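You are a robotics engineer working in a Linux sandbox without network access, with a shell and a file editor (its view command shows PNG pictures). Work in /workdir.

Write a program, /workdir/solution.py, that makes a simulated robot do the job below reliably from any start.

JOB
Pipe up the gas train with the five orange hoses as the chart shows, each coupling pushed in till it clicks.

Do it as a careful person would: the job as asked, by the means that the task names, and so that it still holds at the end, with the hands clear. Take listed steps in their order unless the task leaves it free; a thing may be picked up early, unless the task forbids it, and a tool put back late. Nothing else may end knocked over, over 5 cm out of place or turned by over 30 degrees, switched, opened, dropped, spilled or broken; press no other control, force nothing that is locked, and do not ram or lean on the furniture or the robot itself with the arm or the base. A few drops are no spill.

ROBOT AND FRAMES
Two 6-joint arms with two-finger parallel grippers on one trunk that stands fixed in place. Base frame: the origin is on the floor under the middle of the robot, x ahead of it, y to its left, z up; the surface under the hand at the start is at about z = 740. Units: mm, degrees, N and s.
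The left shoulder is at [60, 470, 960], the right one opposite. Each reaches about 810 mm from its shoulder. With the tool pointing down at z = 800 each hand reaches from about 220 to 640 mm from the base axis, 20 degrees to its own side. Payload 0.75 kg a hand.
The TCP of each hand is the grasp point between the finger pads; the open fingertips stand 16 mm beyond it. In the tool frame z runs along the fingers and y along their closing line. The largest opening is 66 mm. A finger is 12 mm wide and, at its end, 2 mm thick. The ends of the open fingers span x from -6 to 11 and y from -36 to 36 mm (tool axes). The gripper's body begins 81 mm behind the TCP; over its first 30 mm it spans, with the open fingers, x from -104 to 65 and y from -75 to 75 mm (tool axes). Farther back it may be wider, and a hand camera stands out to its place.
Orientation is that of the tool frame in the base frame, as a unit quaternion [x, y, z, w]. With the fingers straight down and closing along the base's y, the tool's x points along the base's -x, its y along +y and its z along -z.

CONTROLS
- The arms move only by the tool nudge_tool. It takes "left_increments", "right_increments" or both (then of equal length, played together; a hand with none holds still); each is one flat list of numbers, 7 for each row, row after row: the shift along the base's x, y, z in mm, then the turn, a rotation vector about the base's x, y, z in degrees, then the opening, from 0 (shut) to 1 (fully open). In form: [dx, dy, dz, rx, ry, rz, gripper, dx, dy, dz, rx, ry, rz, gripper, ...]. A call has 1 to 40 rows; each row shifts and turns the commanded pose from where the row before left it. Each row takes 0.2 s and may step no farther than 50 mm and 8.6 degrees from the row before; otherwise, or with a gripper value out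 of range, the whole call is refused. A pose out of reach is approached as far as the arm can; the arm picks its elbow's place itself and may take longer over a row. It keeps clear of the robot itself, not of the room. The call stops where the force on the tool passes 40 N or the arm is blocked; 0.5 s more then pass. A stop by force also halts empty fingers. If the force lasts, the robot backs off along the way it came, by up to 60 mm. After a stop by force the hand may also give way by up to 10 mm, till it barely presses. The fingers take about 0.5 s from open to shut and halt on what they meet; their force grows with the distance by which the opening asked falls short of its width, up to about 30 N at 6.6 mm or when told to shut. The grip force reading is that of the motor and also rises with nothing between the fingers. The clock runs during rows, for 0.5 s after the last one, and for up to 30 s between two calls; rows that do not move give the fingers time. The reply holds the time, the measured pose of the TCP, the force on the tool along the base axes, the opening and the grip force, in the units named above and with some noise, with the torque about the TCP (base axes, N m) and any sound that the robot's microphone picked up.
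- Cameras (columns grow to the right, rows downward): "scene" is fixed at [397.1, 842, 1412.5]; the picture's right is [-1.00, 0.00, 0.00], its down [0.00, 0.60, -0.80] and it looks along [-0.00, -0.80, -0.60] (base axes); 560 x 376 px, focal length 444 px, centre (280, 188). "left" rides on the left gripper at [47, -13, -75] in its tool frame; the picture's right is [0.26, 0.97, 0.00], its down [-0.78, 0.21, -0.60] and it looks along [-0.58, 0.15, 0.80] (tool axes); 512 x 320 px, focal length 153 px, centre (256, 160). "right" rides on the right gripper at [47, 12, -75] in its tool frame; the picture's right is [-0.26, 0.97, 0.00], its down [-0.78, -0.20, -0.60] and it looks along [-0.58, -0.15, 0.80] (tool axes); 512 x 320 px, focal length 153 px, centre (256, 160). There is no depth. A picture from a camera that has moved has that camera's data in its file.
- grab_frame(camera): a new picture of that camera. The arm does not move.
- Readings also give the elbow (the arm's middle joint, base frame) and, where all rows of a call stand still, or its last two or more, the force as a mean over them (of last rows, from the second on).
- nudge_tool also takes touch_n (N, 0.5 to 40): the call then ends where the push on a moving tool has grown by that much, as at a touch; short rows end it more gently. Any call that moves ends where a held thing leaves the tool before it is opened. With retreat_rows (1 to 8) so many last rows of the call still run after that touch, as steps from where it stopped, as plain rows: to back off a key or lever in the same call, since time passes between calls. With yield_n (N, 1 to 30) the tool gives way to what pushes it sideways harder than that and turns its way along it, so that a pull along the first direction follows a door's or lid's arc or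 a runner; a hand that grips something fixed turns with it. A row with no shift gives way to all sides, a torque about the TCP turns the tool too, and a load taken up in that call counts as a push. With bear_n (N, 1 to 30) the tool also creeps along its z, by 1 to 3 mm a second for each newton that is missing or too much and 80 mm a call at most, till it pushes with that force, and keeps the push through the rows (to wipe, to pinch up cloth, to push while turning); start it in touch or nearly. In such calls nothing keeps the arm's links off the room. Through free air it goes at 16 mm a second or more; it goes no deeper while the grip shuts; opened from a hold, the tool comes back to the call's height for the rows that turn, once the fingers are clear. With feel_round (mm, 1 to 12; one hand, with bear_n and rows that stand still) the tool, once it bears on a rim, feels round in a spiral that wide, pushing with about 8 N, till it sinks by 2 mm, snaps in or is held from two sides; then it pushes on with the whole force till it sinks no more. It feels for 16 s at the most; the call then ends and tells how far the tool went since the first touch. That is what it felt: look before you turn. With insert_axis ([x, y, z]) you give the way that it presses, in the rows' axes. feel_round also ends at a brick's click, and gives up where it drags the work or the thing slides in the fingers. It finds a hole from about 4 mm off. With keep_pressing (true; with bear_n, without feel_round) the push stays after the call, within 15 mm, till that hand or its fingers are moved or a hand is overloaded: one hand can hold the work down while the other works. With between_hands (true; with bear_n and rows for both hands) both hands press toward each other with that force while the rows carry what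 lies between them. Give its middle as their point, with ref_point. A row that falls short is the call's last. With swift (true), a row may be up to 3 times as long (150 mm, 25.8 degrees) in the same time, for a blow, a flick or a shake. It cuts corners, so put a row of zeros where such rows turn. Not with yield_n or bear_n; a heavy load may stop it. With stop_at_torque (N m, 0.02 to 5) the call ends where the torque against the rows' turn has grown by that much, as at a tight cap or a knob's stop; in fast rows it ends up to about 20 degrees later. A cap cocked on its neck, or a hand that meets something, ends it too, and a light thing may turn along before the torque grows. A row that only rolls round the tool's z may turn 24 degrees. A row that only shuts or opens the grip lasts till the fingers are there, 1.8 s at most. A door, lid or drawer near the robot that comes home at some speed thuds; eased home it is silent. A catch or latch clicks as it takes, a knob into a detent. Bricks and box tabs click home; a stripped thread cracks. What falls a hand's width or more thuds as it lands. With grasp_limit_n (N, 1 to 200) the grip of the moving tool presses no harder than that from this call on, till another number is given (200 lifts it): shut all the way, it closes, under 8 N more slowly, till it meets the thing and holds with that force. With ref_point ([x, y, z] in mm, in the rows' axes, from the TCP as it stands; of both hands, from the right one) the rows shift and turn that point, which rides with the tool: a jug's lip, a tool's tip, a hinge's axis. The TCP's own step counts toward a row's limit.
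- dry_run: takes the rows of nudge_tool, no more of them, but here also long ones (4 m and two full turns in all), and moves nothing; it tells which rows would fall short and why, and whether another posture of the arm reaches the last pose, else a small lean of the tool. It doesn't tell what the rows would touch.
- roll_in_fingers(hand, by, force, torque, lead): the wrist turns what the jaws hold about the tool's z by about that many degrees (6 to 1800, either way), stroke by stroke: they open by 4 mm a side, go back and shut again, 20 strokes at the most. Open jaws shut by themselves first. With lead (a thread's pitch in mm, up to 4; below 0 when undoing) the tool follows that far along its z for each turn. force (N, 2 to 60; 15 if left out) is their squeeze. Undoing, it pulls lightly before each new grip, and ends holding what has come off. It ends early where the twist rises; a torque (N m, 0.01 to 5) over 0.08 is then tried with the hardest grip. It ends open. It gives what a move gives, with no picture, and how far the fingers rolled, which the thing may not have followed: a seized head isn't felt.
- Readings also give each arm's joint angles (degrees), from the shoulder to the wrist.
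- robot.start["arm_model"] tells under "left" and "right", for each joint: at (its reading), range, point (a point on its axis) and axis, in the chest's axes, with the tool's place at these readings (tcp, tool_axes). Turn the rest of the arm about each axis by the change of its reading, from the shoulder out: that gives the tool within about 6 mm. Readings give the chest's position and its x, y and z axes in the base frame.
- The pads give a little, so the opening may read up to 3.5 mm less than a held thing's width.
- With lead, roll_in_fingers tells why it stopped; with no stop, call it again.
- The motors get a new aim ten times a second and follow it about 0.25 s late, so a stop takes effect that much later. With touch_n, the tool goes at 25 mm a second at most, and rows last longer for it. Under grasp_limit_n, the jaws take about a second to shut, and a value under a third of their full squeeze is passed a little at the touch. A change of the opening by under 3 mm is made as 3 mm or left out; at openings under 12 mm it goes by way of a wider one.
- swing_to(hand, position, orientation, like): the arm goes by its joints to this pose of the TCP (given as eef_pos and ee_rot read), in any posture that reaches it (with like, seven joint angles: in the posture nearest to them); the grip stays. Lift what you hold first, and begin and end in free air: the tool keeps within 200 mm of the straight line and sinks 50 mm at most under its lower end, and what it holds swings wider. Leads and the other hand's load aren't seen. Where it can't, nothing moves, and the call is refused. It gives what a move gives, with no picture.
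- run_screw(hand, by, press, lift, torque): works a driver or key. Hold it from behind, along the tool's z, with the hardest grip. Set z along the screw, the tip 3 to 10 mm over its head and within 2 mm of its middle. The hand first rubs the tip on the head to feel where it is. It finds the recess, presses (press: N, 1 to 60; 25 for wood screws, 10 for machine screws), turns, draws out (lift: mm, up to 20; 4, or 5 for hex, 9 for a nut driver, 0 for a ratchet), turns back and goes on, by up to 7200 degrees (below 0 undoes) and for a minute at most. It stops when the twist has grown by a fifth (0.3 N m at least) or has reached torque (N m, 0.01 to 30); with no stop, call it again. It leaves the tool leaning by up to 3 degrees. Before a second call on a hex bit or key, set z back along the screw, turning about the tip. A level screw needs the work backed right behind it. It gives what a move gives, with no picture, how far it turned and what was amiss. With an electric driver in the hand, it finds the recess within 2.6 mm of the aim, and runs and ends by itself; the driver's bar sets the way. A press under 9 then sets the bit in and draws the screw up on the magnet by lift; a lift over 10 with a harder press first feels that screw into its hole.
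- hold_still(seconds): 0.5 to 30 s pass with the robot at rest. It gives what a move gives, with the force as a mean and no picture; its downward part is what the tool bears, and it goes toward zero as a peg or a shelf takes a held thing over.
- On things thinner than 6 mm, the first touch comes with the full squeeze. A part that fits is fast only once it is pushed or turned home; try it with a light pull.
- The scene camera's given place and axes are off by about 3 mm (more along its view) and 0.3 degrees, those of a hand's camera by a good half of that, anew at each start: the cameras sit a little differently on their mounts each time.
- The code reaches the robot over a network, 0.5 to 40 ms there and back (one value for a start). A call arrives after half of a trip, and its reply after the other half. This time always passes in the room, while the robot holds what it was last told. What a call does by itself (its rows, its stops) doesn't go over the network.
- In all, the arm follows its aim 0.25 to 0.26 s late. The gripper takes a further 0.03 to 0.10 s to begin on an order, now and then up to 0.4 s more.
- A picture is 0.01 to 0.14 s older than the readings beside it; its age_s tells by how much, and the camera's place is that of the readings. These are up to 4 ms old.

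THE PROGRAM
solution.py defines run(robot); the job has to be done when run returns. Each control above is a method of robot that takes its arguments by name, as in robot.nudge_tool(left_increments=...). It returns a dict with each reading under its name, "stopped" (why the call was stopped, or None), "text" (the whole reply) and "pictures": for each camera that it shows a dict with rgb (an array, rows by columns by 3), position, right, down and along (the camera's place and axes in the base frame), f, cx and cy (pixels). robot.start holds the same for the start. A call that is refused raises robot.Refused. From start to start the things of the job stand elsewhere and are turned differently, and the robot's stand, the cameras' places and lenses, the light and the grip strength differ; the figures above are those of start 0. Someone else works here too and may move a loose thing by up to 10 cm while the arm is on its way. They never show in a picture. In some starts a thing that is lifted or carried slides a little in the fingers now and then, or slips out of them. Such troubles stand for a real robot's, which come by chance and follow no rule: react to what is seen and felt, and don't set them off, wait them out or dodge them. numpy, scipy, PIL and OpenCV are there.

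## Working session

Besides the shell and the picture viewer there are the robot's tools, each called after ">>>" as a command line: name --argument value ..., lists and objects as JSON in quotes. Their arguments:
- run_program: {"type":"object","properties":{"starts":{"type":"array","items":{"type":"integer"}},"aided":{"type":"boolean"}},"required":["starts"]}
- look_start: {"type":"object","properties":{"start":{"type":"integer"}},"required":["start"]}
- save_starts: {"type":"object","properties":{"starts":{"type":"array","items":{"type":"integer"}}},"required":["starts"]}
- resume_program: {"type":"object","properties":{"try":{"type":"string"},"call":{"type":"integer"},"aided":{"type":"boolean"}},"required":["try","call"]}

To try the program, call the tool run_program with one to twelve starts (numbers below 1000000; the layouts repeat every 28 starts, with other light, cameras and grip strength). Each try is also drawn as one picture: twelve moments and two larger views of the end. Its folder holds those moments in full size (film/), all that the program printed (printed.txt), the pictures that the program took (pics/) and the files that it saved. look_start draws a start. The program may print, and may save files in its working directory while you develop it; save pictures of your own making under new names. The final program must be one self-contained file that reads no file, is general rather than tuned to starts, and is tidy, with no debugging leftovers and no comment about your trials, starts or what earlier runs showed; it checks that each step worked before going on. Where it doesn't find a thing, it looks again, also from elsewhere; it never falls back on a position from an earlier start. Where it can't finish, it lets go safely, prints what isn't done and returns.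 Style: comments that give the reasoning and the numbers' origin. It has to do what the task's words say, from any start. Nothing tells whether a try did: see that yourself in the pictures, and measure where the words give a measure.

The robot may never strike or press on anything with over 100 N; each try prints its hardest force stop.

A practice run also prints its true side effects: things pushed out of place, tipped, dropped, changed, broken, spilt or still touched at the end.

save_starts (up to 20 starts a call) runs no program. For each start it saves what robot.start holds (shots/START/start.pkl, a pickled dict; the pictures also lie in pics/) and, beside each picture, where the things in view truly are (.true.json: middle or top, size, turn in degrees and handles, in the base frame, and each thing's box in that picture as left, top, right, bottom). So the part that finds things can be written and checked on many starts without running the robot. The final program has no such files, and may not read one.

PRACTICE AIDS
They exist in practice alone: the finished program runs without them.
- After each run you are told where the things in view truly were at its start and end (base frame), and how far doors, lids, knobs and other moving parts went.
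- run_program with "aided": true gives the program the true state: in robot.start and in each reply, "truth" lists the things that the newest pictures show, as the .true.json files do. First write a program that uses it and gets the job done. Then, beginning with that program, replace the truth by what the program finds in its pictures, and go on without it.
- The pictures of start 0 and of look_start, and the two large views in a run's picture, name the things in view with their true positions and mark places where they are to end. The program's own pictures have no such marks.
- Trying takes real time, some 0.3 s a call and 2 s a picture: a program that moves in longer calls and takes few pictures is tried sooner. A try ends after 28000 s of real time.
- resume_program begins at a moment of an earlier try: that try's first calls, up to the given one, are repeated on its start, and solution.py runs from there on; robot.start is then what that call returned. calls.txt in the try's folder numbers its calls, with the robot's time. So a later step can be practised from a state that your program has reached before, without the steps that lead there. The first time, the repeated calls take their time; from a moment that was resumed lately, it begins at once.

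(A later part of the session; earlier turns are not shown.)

```bash
cd /workdir && cat src/a_kin.py && sed -n 1,140p src/b_see.py
```

```text
"""Pipe up the gas train: five hoses, ten push-in couplings.

The hand cameras find the rack, and every picture of it calibrates the soft arms. Then, hose by
hose: a loose coupling is taken by its nut, steered over its socket by sight, set in by feel and
pushed till it clicks and stands flush; the hose is followed to its other end, which is plugged
in alike. After any mishap the program looks again and goes on from what it sees.

Units are mm, N and radians (degrees where a name or a call says so). "World" is the base frame
as pinned to the rack by the hand cameras; "read" poses are those that the motors report. Scores
run from 0 to 1. Costs only rank choices: 1 is a slight drawback, 10 a reason to find another way.
"""
from contextlib import suppress
from typing import NamedTuple

import cv2
import numpy as np
from scipy.optimize import linear_sum_assignment
from scipy.spatial.transform import Rotation

UP = np.array([0., 0., 1.])
DEG = np.pi / 180
norm = np.linalg.norm


def unit(v):
    return v / np.maximum(norm(v, axis=-1, keepdims=True), 1e-9)


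def turn(rotvec):
    """The rotation matrix of a rotation vector."""
    return Rotation.from_rotvec(rotvec).as_matrix()


def turn_of(matrix):
    """The rotation vector of a rotation matrix."""
    return Rotation.from_matrix(matrix).as_rotvec()


def heading(azimuth):
    return np.array([np.cos(azimuth), np.sin(azimuth), 0.])


def azimuth_of(v):
    return np.arctan2(v[1], v[0])


def wrapped(angle):
    return (angle + np.pi) % (2 * np.pi) - np.pi


def level(v):
    """The direction of v as seen from above."""
    return unit(v * [1, 1, 0])


def about(axis, angle):
    """Rotation matrices about the y (1) or z (2) axis, for any array of angles."""
    i, j = (axis + 1) % 3, (axis + 2) % 3
    m = np.zeros(np.shape(angle) + (3, 3))
    m[..., axis, axis] = 1
    m[..., i, i] = m[..., j, j] = np.cos(angle)
    m[..., j, i] = np.sin(angle)
    m[..., i, j] = -m[..., j, i]
    return m


def pointing(azimuth, pitch):
    """Tool axes with the fingers raised by pitch from straight down, toward the azimuth."""
    return about(2, azimuth) @ about(1, np.pi - pitch)


# ---------------------------------------------------------------- kinematics

# Link lengths and joint ranges (less a margin) as robot.start["arm_model"] gives them.
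SHOULDER = {"left": np.array([60., 470., 960.]), "right": np.array([60., -470., 960.])}
OUTWARD = {"left": 1, "right": -1}
UPPER_ARM, CRANK, FOREARM, HAND = np.hypot(60, 300), np.arctan2(60, 300), 300., 199.8
JOINT_LOW = np.array([-170, -100, 6, -170, -100, -170]) * DEG
JOINT_HIGH = np.array([170, 66, 172, 170, 120, 170]) * DEG
JOINT_SIGN = {"left": np.array([-1, 1, 1, -1, 1, -1]), "right": np.ones(6)}
LEVER = np.array([500., 500., 400., 130., 200., 40.])  # mm at the TCP for a radian of each joint


def chain(side, q):
    """Elbow, wrist, TCP, tool axes and the six joint axes, for joint angles of shape (..., 6)."""
    q = np.moveaxis(np.asarray(q), -1, 0)
    waist = about(2, q[0])
    elbow = SHOULDER[side] + (waist @ about(1, q[1] + CRANK))[..., 2] * UPPER_ARM
    fore = waist @ about(1, q[1] + q[2])
    wrist = elbow + fore[..., 2] * FOREARM
    rolled = fore @ about(2, q[3])
    tool = rolled @ about(1, q[4]) @ about(2, q[5])
    axes = [waist[..., 2], waist[..., 1], waist[..., 1], fore[..., 2], rolled[..., 1], tool[..., 2]]
    return elbow, wrist, wrist + tool[..., 2] * HAND, tool, axes


def forward(side, q):
    """The TCP and the tool's axes."""
    return chain(side, q)[2:4]


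def jacobian(side, q, point=None):
    """Shift of a point on the tool (the TCP if none) and the tool's turn, for each joint."""
    elbow, wrist, tcp, _, axes = chain(side, q)
    pivots = np.array([SHOULDER[side], SHOULDER[side], elbow, wrist, wrist, wrist])
    axes = np.array(axes)
    return np.c_[np.cross(axes, (tcp if point is None else point) - pivots), axes].T


def inverse(side, tcp, tool):
    """All joint solutions within range, elbow up: the wrist may be flipped either way."""
    reach = tcp - tool[:, 2] * HAND - SHOULDER[side]
    span = norm(reach)
    if not 120 < span < UPPER_ARM + FOREARM - 6:
        return []
    waist, lean = np.arctan2(reach[1], reach[0]), np.arctan2(np.hypot(*reach[:2]), reach[2])
    upper = lean - np.arccos((UPPER_ARM**2 + span**2 - FOREARM**2) / (2 * UPPER_ARM * span))
    fore = lean + np.arccos((FOREARM**2 + span**2 - UPPER_ARM**2) / (2 * FOREARM * span))
    m = (about(2, waist) @ about(1, fore)).T @ tool
    found = [np.array([waist, upper - CRANK, fore - upper + CRANK, np.arctan2(s * m[1, 2], s * m[0, 2]),
                       s * np.arccos(np.clip(m[2, 2], -1, 1)), np.arctan2(s * m[2, 1], -s * m[2, 0])])
             for s in (1, -1)]
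    return [q for q in found if (q > JOINT_LOW).all() and (q < JOINT_HIGH).all()]


def follow(side, q, goal, tool, stiffness=8., point=np.zeros(3)):
    """Joint angles near q that bring a point of the tool to the goal, with these tool axes.
    Damped, so that a straight wrist does not spin for a small turn. The position counts most, and
    the other joints make up for one that is at the end of its range."""
    start, weight, free = q, np.array([1, 1, 1, 60, 60, 60.]), np.ones(6)
    for _ in range(4):
        tcp, axes = forward(side, q)
        miss = np.r_[goal - tcp - axes @ point, turn_of(tool @ axes.T)] * weight
        jac = jacobian(side, q, tcp + axes @ point) * weight[:, None] * free
        pull = jac.T @ miss + stiffness**2 * (start - q) * free
        q = q + np.linalg.solve(jac.T @ jac + stiffness**2 * np.eye(6), pull)
        free, q = (JOINT_LOW < q) & (q < JOINT_HIGH), np.clip(q, JOINT_LOW, JOINT_HIGH)
    return q


def line(side, q, goal, tool=None, point=np.zeros(3)):
    """A joint path from q on which a point of the tool goes straight to the goal."""
    tcp, axes = forward(side, q)
    start, spin = tcp + axes @ point, np.zeros(3) if tool is None else turn_of(tool @ axes.T)
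    count, path = int(max(norm(goal - start) / 15, norm(spin) / (5 * DEG))) + 1, [q]
    for share in np.arange(1, count + 1) / count:
        path.append(follow(side, path[-1], start + share * (goal - start), turn(share * spin) @ axes, point=point))
    return np.array(path[1:])


# ---------------------------------------------------------------- the things of the job

# The rack, measured in the pictures. Its frame: y along the row of vessels, x away from the
# robot, origin on the floor under its middle.
TABLE, SOCKET_TOP, PITCH = 740., 866., 115.
TABLE_DEPTH = 345.  # from the rack to the table's front edge
HEAD_HALF, HEAD_BEVEL = np.array([16., 37., 9.1]), 2.5
RING_RADIUS, RING_HEIGHT, BORE_RADIUS = 9.35, 10., 3.5
VESSELS = ["NITROGEN", "WASHER", "TRAP", "DRYER", "BUBBLER", "FLASK"]  # from +y to -y
# Hue, its tolerance and the least saturation of each vessel's head; the first is black.
HEAD_COLOURS = [None, (49, 10, .55), (358, 11, .45), (218, 16, .5), (275, 22, .35), (138, 28, .35)]
HEADS = np.array([[0, (2.5 - k) * PITCH, SOCKET_TOP - RING_HEIGHT - HEAD_HALF[2]] for k in range(6)])
PORTS = {f"{VESSELS[k]} {name}": np.array([0, HEADS[k, 1] + offset, SOCKET_TOP])
         for k, pairs in enumerate([[("OUT", 0)]] + [[("IN", 22), ("OUT", -22)]] * 3
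                                   + [[("IN", 0)], [("IN", 22), ("OUT", -22)]])
         for name, offset in pairs}
# The chart's five arrows, each from an outlet to an inlet.
PAIRS = [("NITROGEN OUT", "TRAP IN"), ("TRAP OUT", "WASHER IN"), ("WASHER OUT", "DRYER IN"),
         ("DRYER OUT", "FLASK IN"), ("FLASK OUT", "BUBBLER IN")]

# A coupling, measured in close views. Its frame: origin in the middle of the white hex nut, z
# toward the stem's tip.
NUT_HALF, NUT_CORNER, NUT_FLAT, NUT_BEVEL = 11.1, 8.05, 7., .8
STEM_RADIUS, TIP = 3.3, 23.8
SLEEVE_LENGTH, SLEEVE_RADII, HOSE_RADIUS, HOSE_LENGTH = 11., (4.7, 3.9), 3.5, 320.
SPAN = HOSE_LENGTH + 2 * (SLEEVE_LENGTH + NUT_HALF)  # from nut to nut of a straight hose


# ---------------------------------------------------------------- pictures

def ramp(x, width):
    """A soft step from 0 to 1 around x = 0."""
    return np.clip(x / width + .5, 0, 1).astype(np.float32)


def balanced(rgb):
    """The picture without its camera's colour cast. Most of the room is grey, and on average
    shows with 2 per cent more red and blue than green."""
    pixels = cv2.resize(rgb, None, fx=.25, fy=.25, interpolation=cv2.INTER_AREA).reshape(-1, 3).astype(np.float32)
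    pixels = np.vstack([pixels[(pixels.min(1) > 70) & (pixels.max(1) < 245)], np.ones(3)])
    gains = np.clip([1.02, 1, 1.02] / np.median(pixels / pixels[:, 1:2], 0), .85, 1.15)
    return (rgb * gains).astype(np.float32)


class View:
    """A picture with its camera's place (eye) and axes (right, down, along as columns)."""

    def __init__(self, picture):
        self.image = balanced(picture["rgb"])
        self.size = np.array(self.image.shape[1::-1])
        self.focal, self.centre = picture["f"], np.array([picture["cx"], picture["cy"]])
        self.eye = np.array(picture["position"], float)
        self.axes = Rotation.from_matrix(np.c_[picture["right"], picture["down"], picture["along"]]).as_matrix()
        self.clear = np.ones(self.size[::-1], np.float32)  # where no finger is in the way
        smooth = cv2.GaussianBlur(self.image, (0, 0), .7) / 255
        hue, self.saturation, self.value = cv2.split(cv2.cvtColor(smooth, cv2.COLOR_RGB2HSV))
        self.red, self.pale = smooth[..., 0].copy(), smooth.min(2)
        # The hoses' hue is 19 degrees; the red head's and the yellow head's lie over 11 from that.
        self.orange = ramp(11 - abs(hue - 19), 3) * ramp(self.saturation - .45, .12) * (self.value > .08)
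        self.heads = [ramp(.45 - self.value, .1) * ramp(.35 - self.saturation, .1)]
        for centre, spread, least in HEAD_COLOURS[1:]:
            self.heads.append(ramp(spread - abs((hue - centre + 180) % 360 - 180), 4)
                              * ramp(self.saturation - least, .12) * (self.value > .06))

    def depth(self, points):
        return (points - self.eye) @ self.axes[:, 2]

    def project(self, points):
        local = (points - self.eye) @ self.axes
        return local[..., :2] / np.maximum(local[..., 2:], 1) * self.focal + self.centre

    def sees(self, points, border=3):
        """Whether points lie within the picture, and not behind a finger."""
        pixels = self.project(points)
        return ((self.depth(points) > 15) & (pixels > border).all(-1) & (pixels < self.size - border).all(-1)
                & (sample(self.clear, pixels) > .5))

    def ray(self, pixels):
        flat = (np.asarray(pixels) - self.centre) / self.focal
        return unit(np.concatenate([flat, np.ones_like(flat[..., :1])], -1) @ self.axes.T)


def sample(image, pixels):
    """Image values at pixels of any shape (..., 2); zero outside the picture."""
    flat = (pixels.reshape(-1, 2) - .5).astype(np.float32)
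    count = len(flat)
    flat = np.resize(flat, (count // 1024 + 1, 1024, 2))
    values = cv2.remap(image, flat, None, cv2.INTER_LINEAR)
    return values.reshape((-1,) + image.shape[2:])[:count].reshape(pixels.shape[:-1] + image.shape[2:])


class Outline:
    """Points on a model's visible edges, each with its tangent, outward direction and kind."""

    def __init__(self):
        self.parts = []

    def add(self, points, tangent, outward, kind, shown=True):
        points = np.atleast_2d(points)
        columns = [np.broadcast_to(c, (len(points), 3)) for c in (points, tangent, outward)]
        table = np.column_stack(columns + [np.full(len(points), kind)])
        self.parts.append(table[np.broadcast_to(shown, len(points))])

    def arrays(self):
        table = np.vstack(self.parts)
        return table[:, :3], table[:, 3:6], table[:, 6:9], table[:, 9].astype(int)


def fit_edges(views, model, origin, axes, pivot, prior, schedule, x=np.zeros(6)):
    """Shift and turn (about pivot) a model till its outline lies on the pictures' edges.

    Each outline point weighs all edges within reach of it, the nearer and stronger the more; the
    schedule narrows reach and tolerance (pixels) step by step. prior is the covariance of the six
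    numbers sought. Returns them, their information matrix and each kind's share of found edges.
    """
    hold = np.linalg.inv(prior)
    for reach, tolerance in schedule:
        spin = turn(x[3:])
        at, frame = pivot + x[:3] + spin @ (origin - pivot), spin @ axes
        rows = [edge_candidates(view, model, at, frame, pivot + x[:3], reach, tolerance > 2) for view in views]
        jac, offsets, strength, kinds = [np.concatenate(column) for column in zip(*rows)]
        step = np.zeros(6)
        for _ in range(6):
            weight = strength * np.exp(-.5 * ((offsets - (jac @ step)[:, None]) / tolerance)**2)
            total = weight.sum(1)
            target = (weight * offsets).sum(1) / (total + 1e-9)
            trust = total / (total + .15) / (3 * tolerance**2)  # neighbouring points err alike
            information = jac.T @ (jac * trust[:, None])
            step = np.linalg.solve(information + hold, jac.T @ (trust * target) - hold @ x)
        x = x + step
    return x, information, kinds, np.minimum(total, 1)


def edge_candidates(view, model, origin, axes, pivot, reach, coarse):
    """For each outline point: how it moves across its edge with the model, and the places and
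    strengths of the picture's edges on the line across."""
    points, tangents, outward, kinds = model.outline((view.eye - origin) @ axes, coarse)
    points = origin + points @ axes.T
```

```bash
cd /workdir && sed -n 140,400p src/b_see.py; cat dev/e31.py dev/e30.py dev/tap.py; cat tmp/ed2.py tmp/g.sh; ls; ls runs 2>/dev/null | tail -30
```

```text
    points = origin + points @ axes.T
    shown = view.sees(points)
    points, tangents, outward, kinds = points[shown], tangents[shown] @ axes.T, outward[shown] @ axes.T, kinds[shown]
    pixels = view.project(points)
    along = unit(view.project(points + .1 * tangents) - pixels)
    across = along[:, ::-1] * [-1, 1]
    across *= np.sign(((view.project(points + .1 * outward) - pixels) * across).sum(1))[:, None]
    offsets = np.arange(-reach - 2, reach + 2.1, .5)
    line = pixels[:, None] + offsets[:, None] * across[:, None]
    colour = sum(sample(view.image, line + s * along[:, None]) for s in (-.8, 0, .8)) / 3
    change = colour[:, 5:-3] - colour[:, 3:-5]
    contrast = norm(change, axis=2) / (colour[:, 4:-4].mean(2) + 25)
    before, after = np.roll(contrast, 1, 1), np.roll(contrast, -1, 1)
    peak = (contrast >= before) & (contrast > after)
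    peak[:, [0, -1]] = False
    places = offsets[4:-4] + peak * .25 * (after - before) / np.maximum(2 * contrast - before - after, 1e-6)
    strength = peak * model.likely(view, kinds, line, change.sum(2)) * contrast**2 / (contrast**2 + model.FAINT**2)
    off_centre = (across * (pixels - view.centre)).sum(1) / view.focal
    normal = across @ view.axes[:, :2].T - np.outer(off_centre, view.axes[:, 2])
    normal *= (view.focal / view.depth(points))[:, None]
    return np.c_[normal, np.cross(points - pivot, normal)], places, strength, kinds


class RackModel:
    """The heads' outlines (kinds 0 to 5, by head) and the socket rings."""
    RING_FOOT, BORE, RING = 10, 20, 21  # a ring's foot lies on head number kind - RING_FOOT
    FAINT = .12  # an edge with this change of colour per pixel counts half

    def __init__(self, plugged=()):
        self.plugged = plugged

    def outline(self, eye, coarse):
        """The edges that show from the eye. A coarse fit goes by the heads alone."""
        edges, inner = Outline(), HEAD_HALF - HEAD_BEVEL
        for k, centre in enumerate(HEADS):
            seen_from = eye - centre
            for axis, count in enumerate((5, 14, 4)):
                i, j = (axis + 1) % 3, (axis + 2) % 3
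                for si, sj in ((1, 1), (1, -1), (-1, 1), (-1, -1)):
                    if (seen_from[i] * si > HEAD_HALF[i]) == (seen_from[j] * sj > HEAD_HALF[j]):
                        continue  # an edge is on the outline where just one of its faces shows
                    p = np.zeros((count, 3))
                    p[:, axis] = np.linspace(-1, 1, count) * (HEAD_HALF[axis] - 3.5)
                    p[:, i], p[:, j] = si * inner[i], sj * inner[j]
                    out = unit(np.cross(np.eye(3)[axis], p - seen_from))
                    out *= np.sign(out[:, i] * si + out[:, j] * sj)[:, None]
                    edges.add(centre + p + out * HEAD_BEVEL, np.eye(3)[axis], out, k)
        angles = np.arange(16) * np.pi / 8
        radial = np.c_[np.cos(angles), np.sin(angles), 0 * angles]
        tangent = np.cross(UP, radial)
        for name, centre in ({} if coarse else PORTS).items():
            seen_from = eye - centre
            toward = level(seen_from)
            front, free = radial @ toward, name not in self.plugged
            edges.add(centre + radial * BORE_RADIUS, tangent, radial, self.BORE,
                      free and seen_from[2] > .2 * norm(seen_from))
            edges.add(centre + radial * RING_RADIUS - UP * RING_HEIGHT, tangent, radial,
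                      self.RING_FOOT + VESSELS.index(name.split()[0]), (front > .2) & (seen_from[2] > 0))
            edges.add(centre + radial * (RING_RADIUS - .3) - UP * .3, tangent, radial, self.RING,
                      (front < -.1) & (free and seen_from[2] > 0))
            sine = min(RING_RADIUS / norm(seen_from[:2]), 1)
            for s in (1, -1):
                out = s * np.cross(UP, toward) * np.sqrt(1 - sine**2) + toward * sine
                edges.add(centre + out * RING_RADIUS - np.outer([.25, .45, .65, .85], UP) * RING_HEIGHT,
                          UP, out, self.RING)
        arrays = edges.arrays()
        shown = ~self.hidden(eye, arrays[0])
        return [a[shown] for a in arrays]

    @staticmethod
    def hidden(eye, points):
        """Which points have a head or a ring between them and the eye."""
        sight = eye - points
        sight[abs(sight) < 1e-6] = 1e-6
        near, far = [(HEADS[:, None] + s * (HEAD_HALF - 1) - points) / sight for s in (-1, 1)]
        enter, leave = np.minimum(near, far).max(2), np.maximum(near, far).min(2)
        by_head = ((leave > enter) & (enter > 0) & (enter < 1)).any(0)
        off = points[:, :2] - np.array(list(PORTS.values()))[:, None, :2]
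        length = (sight[:, :2]**2).sum(1)
        nearest = -(off * sight[:, :2]).sum(2) / length
        passing = ((off + nearest[..., None] * sight[:, :2])**2).sum(2)
        half = np.sqrt(np.maximum((RING_RADIUS + .7)**2 - passing, 0) / length)
        low, high = np.sort([(z - points[:, 2]) / sight[:, 2] for z in (SOCKET_TOP - RING_HEIGHT, SOCKET_TOP + .7)], 0)
        enter, leave = np.maximum(nearest - half, low), np.minimum(nearest + half, high)
        return by_head | ((leave > enter) & (enter > 0) & (norm(off, axis=2) > RING_RADIUS + 1)).any(0)

    def likely(self, view, kinds, line, brightening):
        """A head's edge has its colour on one side only; black, and a bore, are the darker side."""
        colour = np.zeros(line.shape[:2])
        for k, mask in enumerate(view.heads):
            rows = (kinds == k) | (kinds == self.RING_FOOT + k)
            colour[rows] = sample(mask, line[rows])
        inside, outside, kinds = colour[:, :-8], colour[:, 8:], kinds[:, None]
        return np.select([kinds == 0, kinds < self.RING_FOOT, kinds == self.RING_FOOT,
                          kinds < self.BORE, kinds == self.BORE],
                         [inside * (brightening > 0), inside * (1 - outside), outside * (brightening < 0),
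                          outside * (1 - inside), brightening > 0], 1.)


def head_points():
    """Points on the top and front of each head, shape (6, n, 3)."""
    top = [[x, y, HEAD_HALF[2]] for x in (-12, 12) for y in (-32, -16, 0, 16, 32)]
    front = [[-HEAD_HALF[0], y, 0] for y in (-32, 0, 32)]
    return HEADS[:, None] + np.array(top + front)


def find_rack(views):
    """The rack's origin and axes that put the most heads on their colours.

    The chart's labels have the same colours but not the heads' spacing. The masks are widened by
    the 12 mm or so that an uncalibrated hand camera errs by.
    """
    step, best = 4., (-1,)
    xs, ys = np.arange(300, 801, step), np.arange(-750, 751, step)
    grid = np.stack(np.broadcast_arrays(xs[:, None], ys, SOCKET_TOP - RING_HEIGHT - 3), -1)
    maps = np.zeros((5,) + grid.shape[:2], np.float32)
    for view in views:
        pixels, shown = view.project(grid), view.sees(grid)
        for k in range(5):
            mask = sample(view.heads[k + 1], pixels) * shown
            inside = cv2.blur(mask, (17, 9))
            maps[k] += cv2.GaussianBlur(np.clip(inside - 1.3 * cv2.blur(mask, (41, 33)), 0, .4), (0, 0), 2) / .4
    for yaw in np.arange(-30, 31, 1.5) * DEG:
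        total = 0
        for k in range(5):
            dx, dy = about(2, yaw)[:2, 1] * HEADS[k + 1, 1] / step
            total = total + np.sqrt(cv2.warpAffine(maps[k], np.array([[1, 0, -dy], [0, 1, -dx]]), maps[k].shape[::-1]))
        i, j = np.unravel_index(total.argmax(), total.shape)
        best = max(best, (total[i, j], xs[i], ys[j], yaw))
    return np.array([best[1], best[2], 0.]), about(2, best[3])


def rough_turn(view, origin, axes):
    """The turn of the rack about the camera, up to 9 degrees a way, that best puts the coloured
    heads on their colours and the gaps between them off these."""
    heads = origin + head_points()[1:] @ axes.T
    around = origin + (HEADS[1:, None] + [[0, 52, 0], [0, -52, 0], [32, 0, 14], [-30, 0, -12]]) @ axes.T
    masks = [cv2.GaussianBlur(mask, (0, 0), 2) for mask in view.heads[1:]]
    best = np.zeros(3)
    for span, step in ((9, 1.5), (1, .5)):
        ticks = np.arange(-span, span + .1, step) * DEG
        turns = best + np.stack(np.meshgrid(ticks, ticks, ticks), -1).reshape(-1, 3)
        spins, score = turn(turns).transpose(0, 2, 1), -(norm(turns, axis=1) / (15 * DEG))**2
        for mask, on, off in zip(masks, heads, around):
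            for points, weight in ((on, 1), (off, -.5)):
                score += weight * sample(mask, view.project(view.eye + (points - view.eye) @ spins)).mean(1)
        best = turns[score.argmax()]
    return best


# ---------------------------------------------------------------- calibration

# One finger's hull in tool axes, y counted outward from its pad; measured from its silhouettes.
FINGER = np.array([[-6, .5, 16], [9.5, .5, 16], [9.5, 3, 16], [16, 22, -27], [20, 37, -36], [22, 38, -50],
                   [24, 36, -68], [15, 5, -68], [-20, 7, -60]])


class Calibration:
    """A Kalman filter for where the rack stands and how each arm truly sits.

    The motors' readings miss the hand by degrees, but nearly all of that is a fixed offset on each
    joint, and the rest the camera's seat. Every picture of the rack refines these.
    State: the rack's shift and turn (6), then for each arm its joint offsets (6) and its camera's
    shift and turn in tool axes (6).
    """
    FIRST = {"left": 6, "right": 18}
    SCATTER = np.diag([.4] * 3 + [.12 * DEG] * 3)**2  # what changes from posture to posture

    def __init__(self, start):
        self.mounts = {}
        for side in self.FIRST:
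            view = View(start["pictures"][side])
            tool = Rotation.from_quat(start[side + "_ee_rot"]).as_matrix()
            self.mounts[side] = (view.eye - start[side + "_eef_pos"]) @ tool, tool.T @ view.axes
        self.begin(np.zeros(3), np.eye(3))

    def begin(self, origin, axes):
        """Start from a rough place of the rack. The doubts for an arm add up to the few degrees that
        its readings may be off, and the 1.5 mm and 0.2 degrees of a camera's seat. The rack stands level."""
        self.guess, self.state = (origin, axes), np.zeros(30)
        arm = [*np.array([.7, .5, .5, 2.5, 2.5, 2.5]) * DEG, 1.5, 1.5, 1.5, *[.2 * DEG] * 3]
        self.cov = np.diag([30, 30, .01, 1e-4, 1e-4, 4 * DEG] + arm + arm)**2

    def rack(self):
        """Its origin and axes."""
        return self.guess[0] + self.state[:3], about(2, self.state[5]) @ self.guess[1]

    def offsets(self, side):
        """True joint angles less read ones."""
        return self.state[self.FIRST[side]:][:6]

    def mount(self, side):
        """The camera's place and axes in tool axes."""
        seat = self.state[self.FIRST[side] + 6:][:6]
        return self.mounts[side][0] + seat[:3], turn(seat[3:]) @ self.mounts[side][1]

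    def adopt(self, view, side, q, width):
        """Note which hand took a fresh picture, at which read joint angles, and what its fingers hide."""
        tool = view.axes @ self.mounts[side][1].T
        view.side, view.q = side, follow(side, q, view.eye - tool @ self.mounts[side][0], tool, 2.)
        view.eye, view.axes = self.mount(side)
        hidden = np.zeros(view.size[::-1], np.uint8)
        for s in (1, -1):
            corners = view.project((FINGER + [0, width / 2, 0]) * [1, s, 1])
            cv2.fillConvexPoly(hidden, cv2.convexHull(corners.round().astype(np.int32)), 1)
        view.clear = 1 - hidden.astype(np.float32)
        self.place(view)

    def place(self, view):
        """Put the view's camera where the filter expects it."""
        tcp, tool = forward(view.side, view.q + self.offsets(view.side))
        eye, axes = self.mount(view.side)
        view.eye, view.axes = tcp + tool @ eye, tool @ axes

    def tool_pose(self, view):
        """The TCP and tool axes of the hand that took the view."""
        eye, axes = self.mount(view.side)
        tool = view.axes @ axes.T
        return view.eye - tool @ eye, tool

    def effect(self, view):
        """How the state moves the rack as this camera sees it: shift and turn about the eye."""
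        first, q = self.FIRST[view.side], view.q + self.offsets(view.side)
        effect = np.zeros((6, 30))
        effect[:, :6] = np.eye(6)
        effect[:3, 5] = np.cross(UP, view.eye - self.rack()[0])
        effect[:, first:first + 6] = -jacobian(view.side, q, view.eye)
        effect[:, first + 6:first + 12] = -np.kron(np.eye(2), forward(view.side, q)[1])
        return effect

    def update(self, view, plugged=()):
        """Fit the rack in a view, learn from it and correct the view's pose. False if not seen."""
        self.place(view)
        effect, (origin, axes) = self.effect(view), self.rack()
        expected = effect @ self.cov @ effect.T + self.SCATTER
        vague = np.trace(expected[3:, 3:]) > (1.2 * DEG)**2 or np.trace(expected[:3, :3]) > 6**2
        first = np.r_[0, 0, 0, rough_turn(view, origin, axes) if vague else np.zeros(3)]
        schedule = ([(14, 7), (10, 4), (8, 3)] if vague else [(6, 2.5)]) + [(4, 1.5), (3, .8), (2, .5)]
        x, information, kinds, found = fit_edges([view], RackModel(plugged), origin, axes, view.eye,
                                                 expected, schedule, first)
        hold, heads = np.linalg.inv(expected), found[kinds < 6]
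        view.fit = heads.mean() if len(heads) else 0, len(heads), found.sum(), x @ hold @ x #D
        # In the hand's shadow few of the heads' edges show; that will do once a false fit is unlikely.
        # The last test is one of chi-square, which a true fit all but never fails.
        if len(heads) < 8 or heads.mean() < (.36 if vague else .2) or found.sum() < 20 or x @ hold @ x > 40:
            return False
        gain = self.cov @ effect.T @ hold
        self.state = self.state + gain @ x
        self.cov = self.cov - gain @ (expected - np.linalg.inv(hold + information)) @ gain.T
        seen_at, seen_axes = view.eye + x[:3] + turn(x[3:]) @ (origin - view.eye), turn(x[3:]) @ axes
        origin, axes = self.rack()
        view.eye, view.axes = origin + axes @ (seen_axes.T @ (view.eye - seen_at)), axes @ seen_axes.T @ view.axes
        return True

def run(robot):
    start = robot.start; robot.start = _pk.load(open('/workdir/shots/0/start.pkl', 'rb'))
    job = Job(robot); robot.start = start
    r = robot.hold_still(seconds=.5)
    for a in job.arms.values(): a.take(r); a.aim = a.read.copy()
    job.room.plugged = set(PORTS) - {'WASHER OUT'}; job.home = set(job.room.plugged); job.latched = set(job.home)
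    job.setbacks = 1
    job.pipe_up(); job.park()
    print('not done', [p for p in PORTS if p not in job.home])

def run(robot):
    job = resumed(robot, '032_start18161', 401)
    arm = job.arm
    ok = arm.move(arm.pose()[0] + [-3, -9, -9], pace=20.)
    print('moved', ok, arm.stopped)
    job.setbacks += 1; job.put_down(); job.calibrate = lambda: None; job.pipe_up(); job.park()
    print('not done', [p for p in PORTS if p not in job.home])


import pickle as _pk, time as _tm, traceback as _tb, builtins as _bi, copy as _cp
np.set_printoptions(precision=1, suppress=True, linewidth=190, legacy='1.25')
LOG = []; _out = open('out.txt', 'w'); _tap = []; _job = []
def print(*a): _bi.print('[%d]' % (_tap[0].n if _tap else 0), *a, file=_out, flush=True)
def note(tag, **kw): LOG.append(dict(note=tag, **kw))
def _plain(o):
    if isinstance(o, Coupling): return ('Coupling', dict(o.__dict__))
    return o
def snapshot():
    if not _job: return None
    j = _job[0]; skip = ('robot', 'calibration', 'room', 'arms', 'arm')
    return _cp.deepcopy(dict(job={k: _plain(v) for k, v in j.__dict__.items() if k not in skip}, side=j.arm.side, cal=j.calibration.__dict__,
        room={k: v for k, v in j.room.__dict__.items() if k not in skip}, arms={s: {k: v for k, v in a.__dict__.items() if k not in skip} for s, a in j.arms.items()}))
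def restore(robot, S):
    start = robot.start; robot.start = _pk.load(open('/workdir/shots/0/start.pkl', 'rb'))
    j = Job(robot); robot.start = start
    for k, v in S['job'].items():
        if isinstance(v, tuple) and v[:1] == ('Coupling',): c = Coupling(UP, UP); c.__dict__.update(v[1]); v = c
        setattr(j, k, v)
    j.calibration.__dict__.update(S['cal']); j.room.__dict__.update(S['room'])
    for s, a in j.arms.items(): a.__dict__.update(S['arms'][s])
    j.arm = j.arms[S['side']]
    return j
def resumed(robot, run, n):
    L = _pk.load(open('/workdir/runs/%s/log.pkl' % run, 'rb')); robot.n = n
    return restore(robot, [l for l in L if l.get('n') == n + 1][0]['before'])
class Tap:
    def __init__(s, robot):
        s._r = robot; s.start = robot.start; s.Refused = robot.Refused; s.n = 0; s.truth = robot.start.get('truth'); _tap.append(s); s.time = 0
    def __getattr__(s, name):
        f = getattr(s._r, name)
        def call(**kw):
            t = _tm.time(); before = snapshot()
            try: r = f(**kw)
            except s.Refused as e: print('REFUSED', name, e); raise
            s.n += 1
            keep = {k: v for k, v in r.items() if k != 'pictures'}
            if r.get('pictures'):
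                keep['pictures'] = {c: {**{k: v for k, v in p.items() if k != 'rgb'}, 'png': cv2.imencode('.png', p['rgb'])[1]} for c, p in r['pictures'].items()}
                s.truth = r.get('truth')
            s.time = r.get('time', s.time)
            LOG.append(dict(call=name, kw=kw, r=keep, n=s.n, real=_tm.time() - t, before=before)); s.last = r
            return r
        return call
def _truth(self, tag, c):
    T = [t for t in (_tap[0].truth or []) if t['name'] == 'hose coupling']
    if T:
        t = min(T, key=lambda t: norm(t['centre'] - c.centre))
        print('      true', tag, t['centre'], 'seen-true', c.centre - t['centre'], 'tilt true', t['tilt'], 'seen %.0f' % (np.arccos(abs(c.axis[2])) / DEG))
Body.truth = _truth
_init = Job.__init__
def _hook(self, robot): _init(self, robot); _job[:] = [self]
Job.__init__ = _hook
_run = run
def run(robot):
    t = _tm.time(); tap = Tap(robot)
    try: _run(tap)
    except Exception: print(_tb.format_exc()); _bi.print(_tb.format_exc()[-300:])
    finally:
        _pk.dump(LOG, open('log.pkl', 'wb')); _bi.print('real %.0f s, %d calls' % (_tm.time() - t, tap.n))
exec(open('/workdir/tmp/ed.py').read())
def sub(f,a,b,_s=sub):
    try:_s(f,a,b)
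    except AssertionError as e: print('FAIL',e)
def between(f,a,b,new,_s=between):
    try:_s(f,a,b,new)
    except (AssertionError,ValueError) as e: print('FAIL',f,a,e)
#!/bin/bash
# g.sh RUN : compact story of every start
for d in /workdir/runs/$1_start*; do echo "== $(basename $d)"; grep -E "${2:-MOVE|SEATED|Looking|Stopped|STOP|Trace|Error|REFUSED|Not done}" $d/out.txt | cut -c1-${3:-150}; done
bak_023
bak_023b
bak_024
bak_025
bak_027
bak_028
bak_029
bak_030
bak_032
bak_036
dev
final.sh
mk.sh
pics
runs
shots
solution.py
src
start0
tmp
033_start25224
033_start26233
033_start27242
033_start28251
033_start30806
033_start30810
033_start30815
033_start30817
034_start18161
035_start7062
036_start7062
037_start50008
037_start53007
037_start56006
037_start57996
037_start59986
037_start62985
037_start64975
037_start66965
037_start69964
037_start72935
037_start75934
037_start76943
038_start57996
038_start59986
038_start64975
038_start69964
039_start69964
040_start69964
041_start69964
```

```bash
cd /workdir && cat tmp/lib.py tmp/lib2.py tmp/pics.py tmp/cmap.py tmp/ed.py; ls tmp | tr '\n' ' '; ls runs | sed 's/_start.*//' | uniq -c | tr '\n' ' '; df -h . | tail -1
```

```text
import pickle, glob, sys, os, time, json
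from PIL import Image
for _f in sorted(glob.glob('/workdir/src/*.py')): exec(compile(open(_f).read(), _f, 'exec'))
np.set_printoptions(precision=2, suppress=True, linewidth=190)
def loadlog(run):
    L = pickle.load(open(glob.glob(f'/workdir/runs/{run}/**/log.pkl', recursive=True)[0], 'rb'))
    return L
def pic(entry):
    c, p = next(iter(entry['r']['pictures'].items())); p = dict(p); p['rgb'] = cv2.imdecode(p['png'], 1); return c, p
def montage(ims, cols, out):
    h = max(i.shape[0] for i in ims); w = max(i.shape[1] for i in ims); rows = (len(ims) + cols - 1) // cols
    M = np.zeros((rows * h, cols * w, 3), np.uint8)
    for k, i in enumerate(ims): M[k // cols * h:k // cols * h + i.shape[0], k % cols * w:k % cols * w + i.shape[1]] = i
    Image.fromarray(M).save(out)
def dots(view, P, s=2, col=(0, 255, 0), im=None, r=1):
    if im is None: im = cv2.resize(np.clip(view.image,0,255).astype(np.uint8), None, fx=s, fy=s, interpolation=cv2.INTER_CUBIC)
    for p in view.project(np.atleast_2d(P)) * s:
        if abs(p).max() < 5000: cv2.circle(im, (int(p[0]), int(p[1])), r, col, -1)
    return im
def calibrated(run):
    L=loadlog(run);rk=[l for l in L if l.get('note')=='rack'][0];last=None
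    st=pickle.load(open('/workdir/shots/%s/start.pkl'%(int(run.split('start')[1])%28),'rb'))
    C=Calibration(st);C.begin(rk['o'],rk['R']);V=[]
    for l in L:
        if l.get('call')=='grab_frame':
            c,p=pic(l);v=View(p);q=np.array(last[c+'_joint angles'])[[0,1,3,4,5,6]]*DEG*JOINT_SIGN[c]
            C.adopt(v,c,q,last[c+'_grip_width']);C.update(v);V.append(v)
        elif 'call' in l: last=l['r']
    for v in V: C.place(v)
    return C,V
def true_couplings(s):
    T={}
    for f in glob.glob(f'/workdir/shots/{s}/pics/*.true.json'):
        for t in json.load(open(f))['things']:
            if t['name']=='hose coupling': T[tuple(t['centre'])]=t
    return list(T.values())
def views_of(run):
    """list of views, with .n call number, .truth, .notes (following notes)"""
    V=[];L=loadlog(run)
    for l in L:
        if l.get('call')=='grab_frame':
            c,p=pic(l);v=View(p);v.n=l['n'];v.cam=c;v.truth=l['r'].get('truth');v.notes=[];v.rack=None;V.append(v)
        elif l.get('note')=='view':
            v.eye,v.axes,v.pinned,v.clear,v.rack=l['eye'],l['axes'],l['pinned'],l['clear'].astype(np.float32),l['rack']
        elif 'note' in l and V: v.notes.append(l)
    return V
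def show(run,ns,cols=3,s=1):
    L={l['n']:l for l in loadlog(run) if l.get('call')=='grab_frame'}
    ns=[n for n in L if ns[0]<=n<=ns[1]] if isinstance(ns,tuple) else list(L)[ns:] if isinstance(ns,int) else ns
    ims=[]
    for n in ns:
        im=cv2.resize(pic(L[n])[1]['rgb'],None,fx=s,fy=s,interpolation=cv2.INTER_CUBIC);cv2.putText(im,str(n),(5,im.shape[0]-8),0,.6,(0,255,0),2);ims.append(im)
    montage(ims,cols,'/workdir/tmp/a.png')
def packed_views(run):
    """light records of the views of a run"""
    V=[]
    for l in loadlog(run):
        if l.get('call')=='grab_frame':
            c,p=next(iter(l['r']['pictures'].items()));V.append(dict(p=p,n=l['n'],cam=c,truth=l['r'].get('truth'),notes=[],rack=None,before=l['before']))
        elif l.get('note')=='view': V[-1].update(eye=l['eye'],axes=l['axes'],pinned=l['pinned'],clear=np.packbits(l['clear']),rack=l['rack'])
        elif 'note' in l and V: V[-1]['notes'].append(l)
    return V
def unpack(d):
    p=dict(d['p']);p['rgb']=cv2.imdecode(p['png'],1);v=View(p);v.n,v.cam,v.truth,v.rack=d['n'],d['cam'],d['truth'],d['rack']
    if 'eye' in d: v.eye,v.axes,v.pinned=d['eye'],d['axes'],d['pinned'];v.clear=np.unpackbits(d['clear'])[:v.clear.size].reshape(v.clear.shape).astype(np.float32)
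    return v
def true_hoses(truths):
    H={}
    for T in truths:
        cur=None
        for t in T or []:
            if t['name']=='gas hose':
                cur=next((h for h in H.values() if norm(np.array(h['centre'])-t['centre'])<6),None)
                if cur is None: cur=H[len(H)]=dict(t,ends=[])
            elif t['name']=='hose coupling' and cur is not None:
                if min(norm(np.array(c)-t['centre']) for c in cur['corners'])<45 and not any(norm(np.array(e['centre'])-t['centre'])<8 for e in cur['ends']): cur['ends'].append(t)
    return list(H.values())
exec(open('/workdir/tmp/lib.py').read())
def fake(run,n):
    B={l['n']:l['before'] for l in loadlog(run) if 'call' in l}[n]
    st=pickle.load(open('/workdir/shots/0/start.pkl','rb'))
    j=Job(type('R',(),dict(start=st))());j.calibration.__dict__.update(B['cal']);j.room.__dict__.update(B['room']);return j
exec(open('/workdir/tmp/lib.py').read())
def showpics(run,a,b,cols=4,s=1,step=1,only=None):
    fs=[f for f in sorted(glob.glob(f'/workdir/runs/{run}/pics/*.png')) if a<=int(os.path.basename(f)[:3])<=b][::step]
    if only: fs=[f for f in fs if int(os.path.basename(f)[:3]) in only]
    ims=[]
    for f in fs:
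        im=cv2.resize(np.array(Image.open(f).convert('RGB')),None,fx=s,fy=s,interpolation=cv2.INTER_CUBIC);cv2.putText(im,os.path.basename(f)[:-4],(5,im.shape[0]-8),0,.6,(0,255,0),2);ims.append(im)
    montage(ims,cols,'/workdir/tmp/a.png');print(len(ims))
if __name__=='__main__': showpics(sys.argv[1],int(sys.argv[2]),int(sys.argv[3]),*[eval(x) for x in sys.argv[4:]])
import glob,os,sys
def cmap(run):
    g=[int(l.split()[0]) for l in open(f'/workdir/runs/{run}/calls.txt') if 'grab_frame' in l]
    fs=[os.path.basename(f)[:-4] for f in sorted(glob.glob(f'/workdir/runs/{run}/pics/*.png'))][3:]
    return dict(zip(fs,g))
if __name__=='__main__':
    m=cmap(sys.argv[1]); print({k:v for k,v in m.items() if int(k[:3]) in map(int,sys.argv[2:])})
def sub(f,a,b):
    f='/workdir/src/'+f if '/' not in f else f
    s=open(f).read(); assert s.count(a)==1,(f,a,s.count(a)); open(f,'w').write(s.replace(a,b))
def between(f,a,b,new):
    """replace from the start of a up to (not including) b; b=None: to the end"""
    f='/workdir/src/'+f if '/' not in f else f
    s=open(f).read(); assert s.count(a)==1,(f,a,s.count(a)); i=s.index(a); j=len(s) if b is None else s.index(b,i+1)
    open(f,'w').write(s[:i]+new+s[j:])
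a.png b.png b1.png b2.png c.png cal.py cal2.py calls.py camerr.py cmap.py cmd.py cmd2.py cs0.pkl cs1.pkl det.py ds.pkl e.py e1.py ed.py ed2.py f027.py f028.py f029.py f_013_start0.png f_013_start13.png f_013_start22.png f_013_start8.png fcmp.py final.py final_037.py fing.py fits.pkl fits.py frun.py g.sh geo.py h.py held.pkl hf.py hl.py kal.py kal2.py lead.py lead2.py lib.py lib2.py lint.py mkds.py mkheld.py mkst.py mksv.py model.py mont.py o.txt o0 o1 o1.txt o2.txt p1.py p2.py p3.py p4.py p5.py pics.py pl.py q0.pkl q1.pkl r0.pkl r1.pkl racks.pkl rc.py replay.py rp s0.pkl s1.pkl st.pkl st2.py stiff.py sv.pkl t1.py t10.py t11.py t12.py t13.py t14.py t15.py t16.py t17.py t18.py t19.py t2.py t20.py t21.py t22.py t23.py t24.py t25.py t26.py t27.py t28.py t29.py t3.py t30.py t31.py t32.py t33.py t34.py t35.py t36.py t37.py t38.py t39.py t4.py t40.py t41.py t42.py t43.py t44.py t45.py t5.py t6.py t7.py t8.py t9.py tr.py u1.py u2.py u3.py up.py v1.py v2.py v3.py v4.py v5.py v6.py       1 003       1 004       1 005       1 006       1 007       1 008       1 009       1 010       1 011       3 012       4 013       2 014       4 015       1 016       1 017       1 018       4 019       1 020       1 021       6 022      12 023      12 024      12 025      12 026      12 027      12 028      12 029      12 031      12 032      12 033       1 034       1 035       1 036      12 037       4 038       1 039       1 040       1 041 /dev/vda        252G   18G   64G  22% /
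```

```bash
cd /workdir && ls runs/037_start59986 runs/038_start59986; cat runs/037_start59986/printed.txt | head -60; cat dev/e40.py
```

```text
runs/037_start59986:
calls.txt
film
film.png
pics
printed.txt
solution.py

runs/038_start59986:
calls.txt
film
film.png
log.pkl
out.txt
pics
printed.txt
solution.py
Looking again: no loose coupling is seen within reach
Looking again: the coupling is not where it was
Looking again: the hose's loose end is not seen within reach
Letting go here: the arm was stopped on its way
Looking again: the hose's loose end is not seen within reach
Letting go here: the arm was stopped on its way
Letting go here: the arm was stopped on its way
Letting go here: the arm was stopped on its way
Letting go here: the arm was stopped on its way
Looking again: the hose's loose end is not seen within reach
Not done: DRYER IN

def run(robot):
    r = robot.hold_still(seconds=.5)
    _bi.print(r['left_eef_pos'], r['left_grip_width'], r['left_ft_force'])
    r = robot.grab_frame(camera='left')
    for t in r['truth']:
        if t['name'] == 'hose coupling' and t['centre'][2] > 800: _bi.print(t['centre'], t['tilt'], t.get('turn'))
```

```bash
cd /workdir && ls runs/037_start59986/pics | awk -F_ '{print $1"_"$2}' | grep png | tr '\n' ' ' | sed 's/.png//g' | cut -c1-2500; echo; grep -c . runs/037_start59986/calls.txt; head -20 runs/037_start59986/calls.txt | cut -c1-160
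```

```text
000_left 000_right 000_scene 002_left 004_right 005_scene 008_left 011_left 013_left 017_right 020_right 022_right 024_right 027_right 030_left 033_left 036_left 038_left 040_left 045_left 051_left 054_left 059_left 075_left 082_left 085_left 087_left 088_scene 090_left 093_left 095_left 097_left 099_left 103_left 105_left 107_left 112_left 126_left 129_left 131_left 135_right 137_right 141_left 143_left 146_left 150_left 156_left 162_left 164_left 168_left 180_left 190_left 197_left 200_right 203_right 204_scene 209_right 211_right 217_right 219_right 221_right 224_right 226_right 229_right 233_right 246_right 249_right 251_right 255_left 257_left 259_left 261_left 264_left 268_left 273_left 275_left 279_left 289_left 296_left 298_left 301_right 302_scene 307_right 309_right 315_left 317_left 319_left 322_left 324_left 326_left 329_left 342_left 345_left 347_left 351_right 353_right 355_right 357_right 359_right 363_right 370_right 372_right 376_right 391_right 410_right 413_right 417_right 419_right 420_scene 422_right 424_right 426_right 428_right 430_right 433_right 435_right 437_right 440_right 452_right 455_right 457_right 460_left 462_left 465_left 467_left 470_right 472_right 474_right 479_right 481_right 484_left 487_left 491_left 493_left 496_left 499_left 502_left 504_left 508_left 513_left 517_left 530_left 542_left 547_left 549_left 551_left 552_scene 556_left 561_right 564_left 566_left 567_scene 569_left 573_left 578_right 580_right 583_left 585_left 586_scene 588_left 590_left 593_right 594_scene 611_left 613_left 615_left 616_scene 619_right 622_left 624_left 625_scene 627_left 629_left 631_left 633_left 634_scene 636_left 638_left 641_right 642_scene 659_left 661_left 663_left 664_scene 668_left 674_right 677_left 679_left 680_scene 692_left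 694_left 696_left 697_scene 700_right 703_left 705_left 706_scene 722_left 724_left 726_left 727_scene 730_right 733_left 734_scene 746_left 748_left 750_left 751_scene 754_right 757_left 758_scene 762_left 767_left 

720
1 1.5 s swing_to
2 1.5 s grab_frame
3 2.9 s swing_to
4 2.9 s grab_frame
5 3.0 s grab_frame
6 5.3 s nudge_tool
7 7.5 s nudge_tool
8 7.5 s grab_frame
9 11.6 s nudge_tool
10 11.6 s grab_frame
11 13.6 s nudge_tool
12 13.7 s grab_frame
13 16.9 s nudge_tool
14 18.4 s nudge_tool
15 18.5 s grab_frame
16 22.3 s nudge_tool
17 22.3 s grab_frame
18 24.3 s nudge_tool
19 24.4 s grab_frame
20 26.0 s nudge_tool
```

```bash
cd /workdir && python tmp/pics.py 037_start59986 24 360 4 .9 1 "[24,27,30,33,135,137,141,143,146,150,156,162,249,251,255,257,259,261,268,273,296,298,301,302]"
```

```text
24
```

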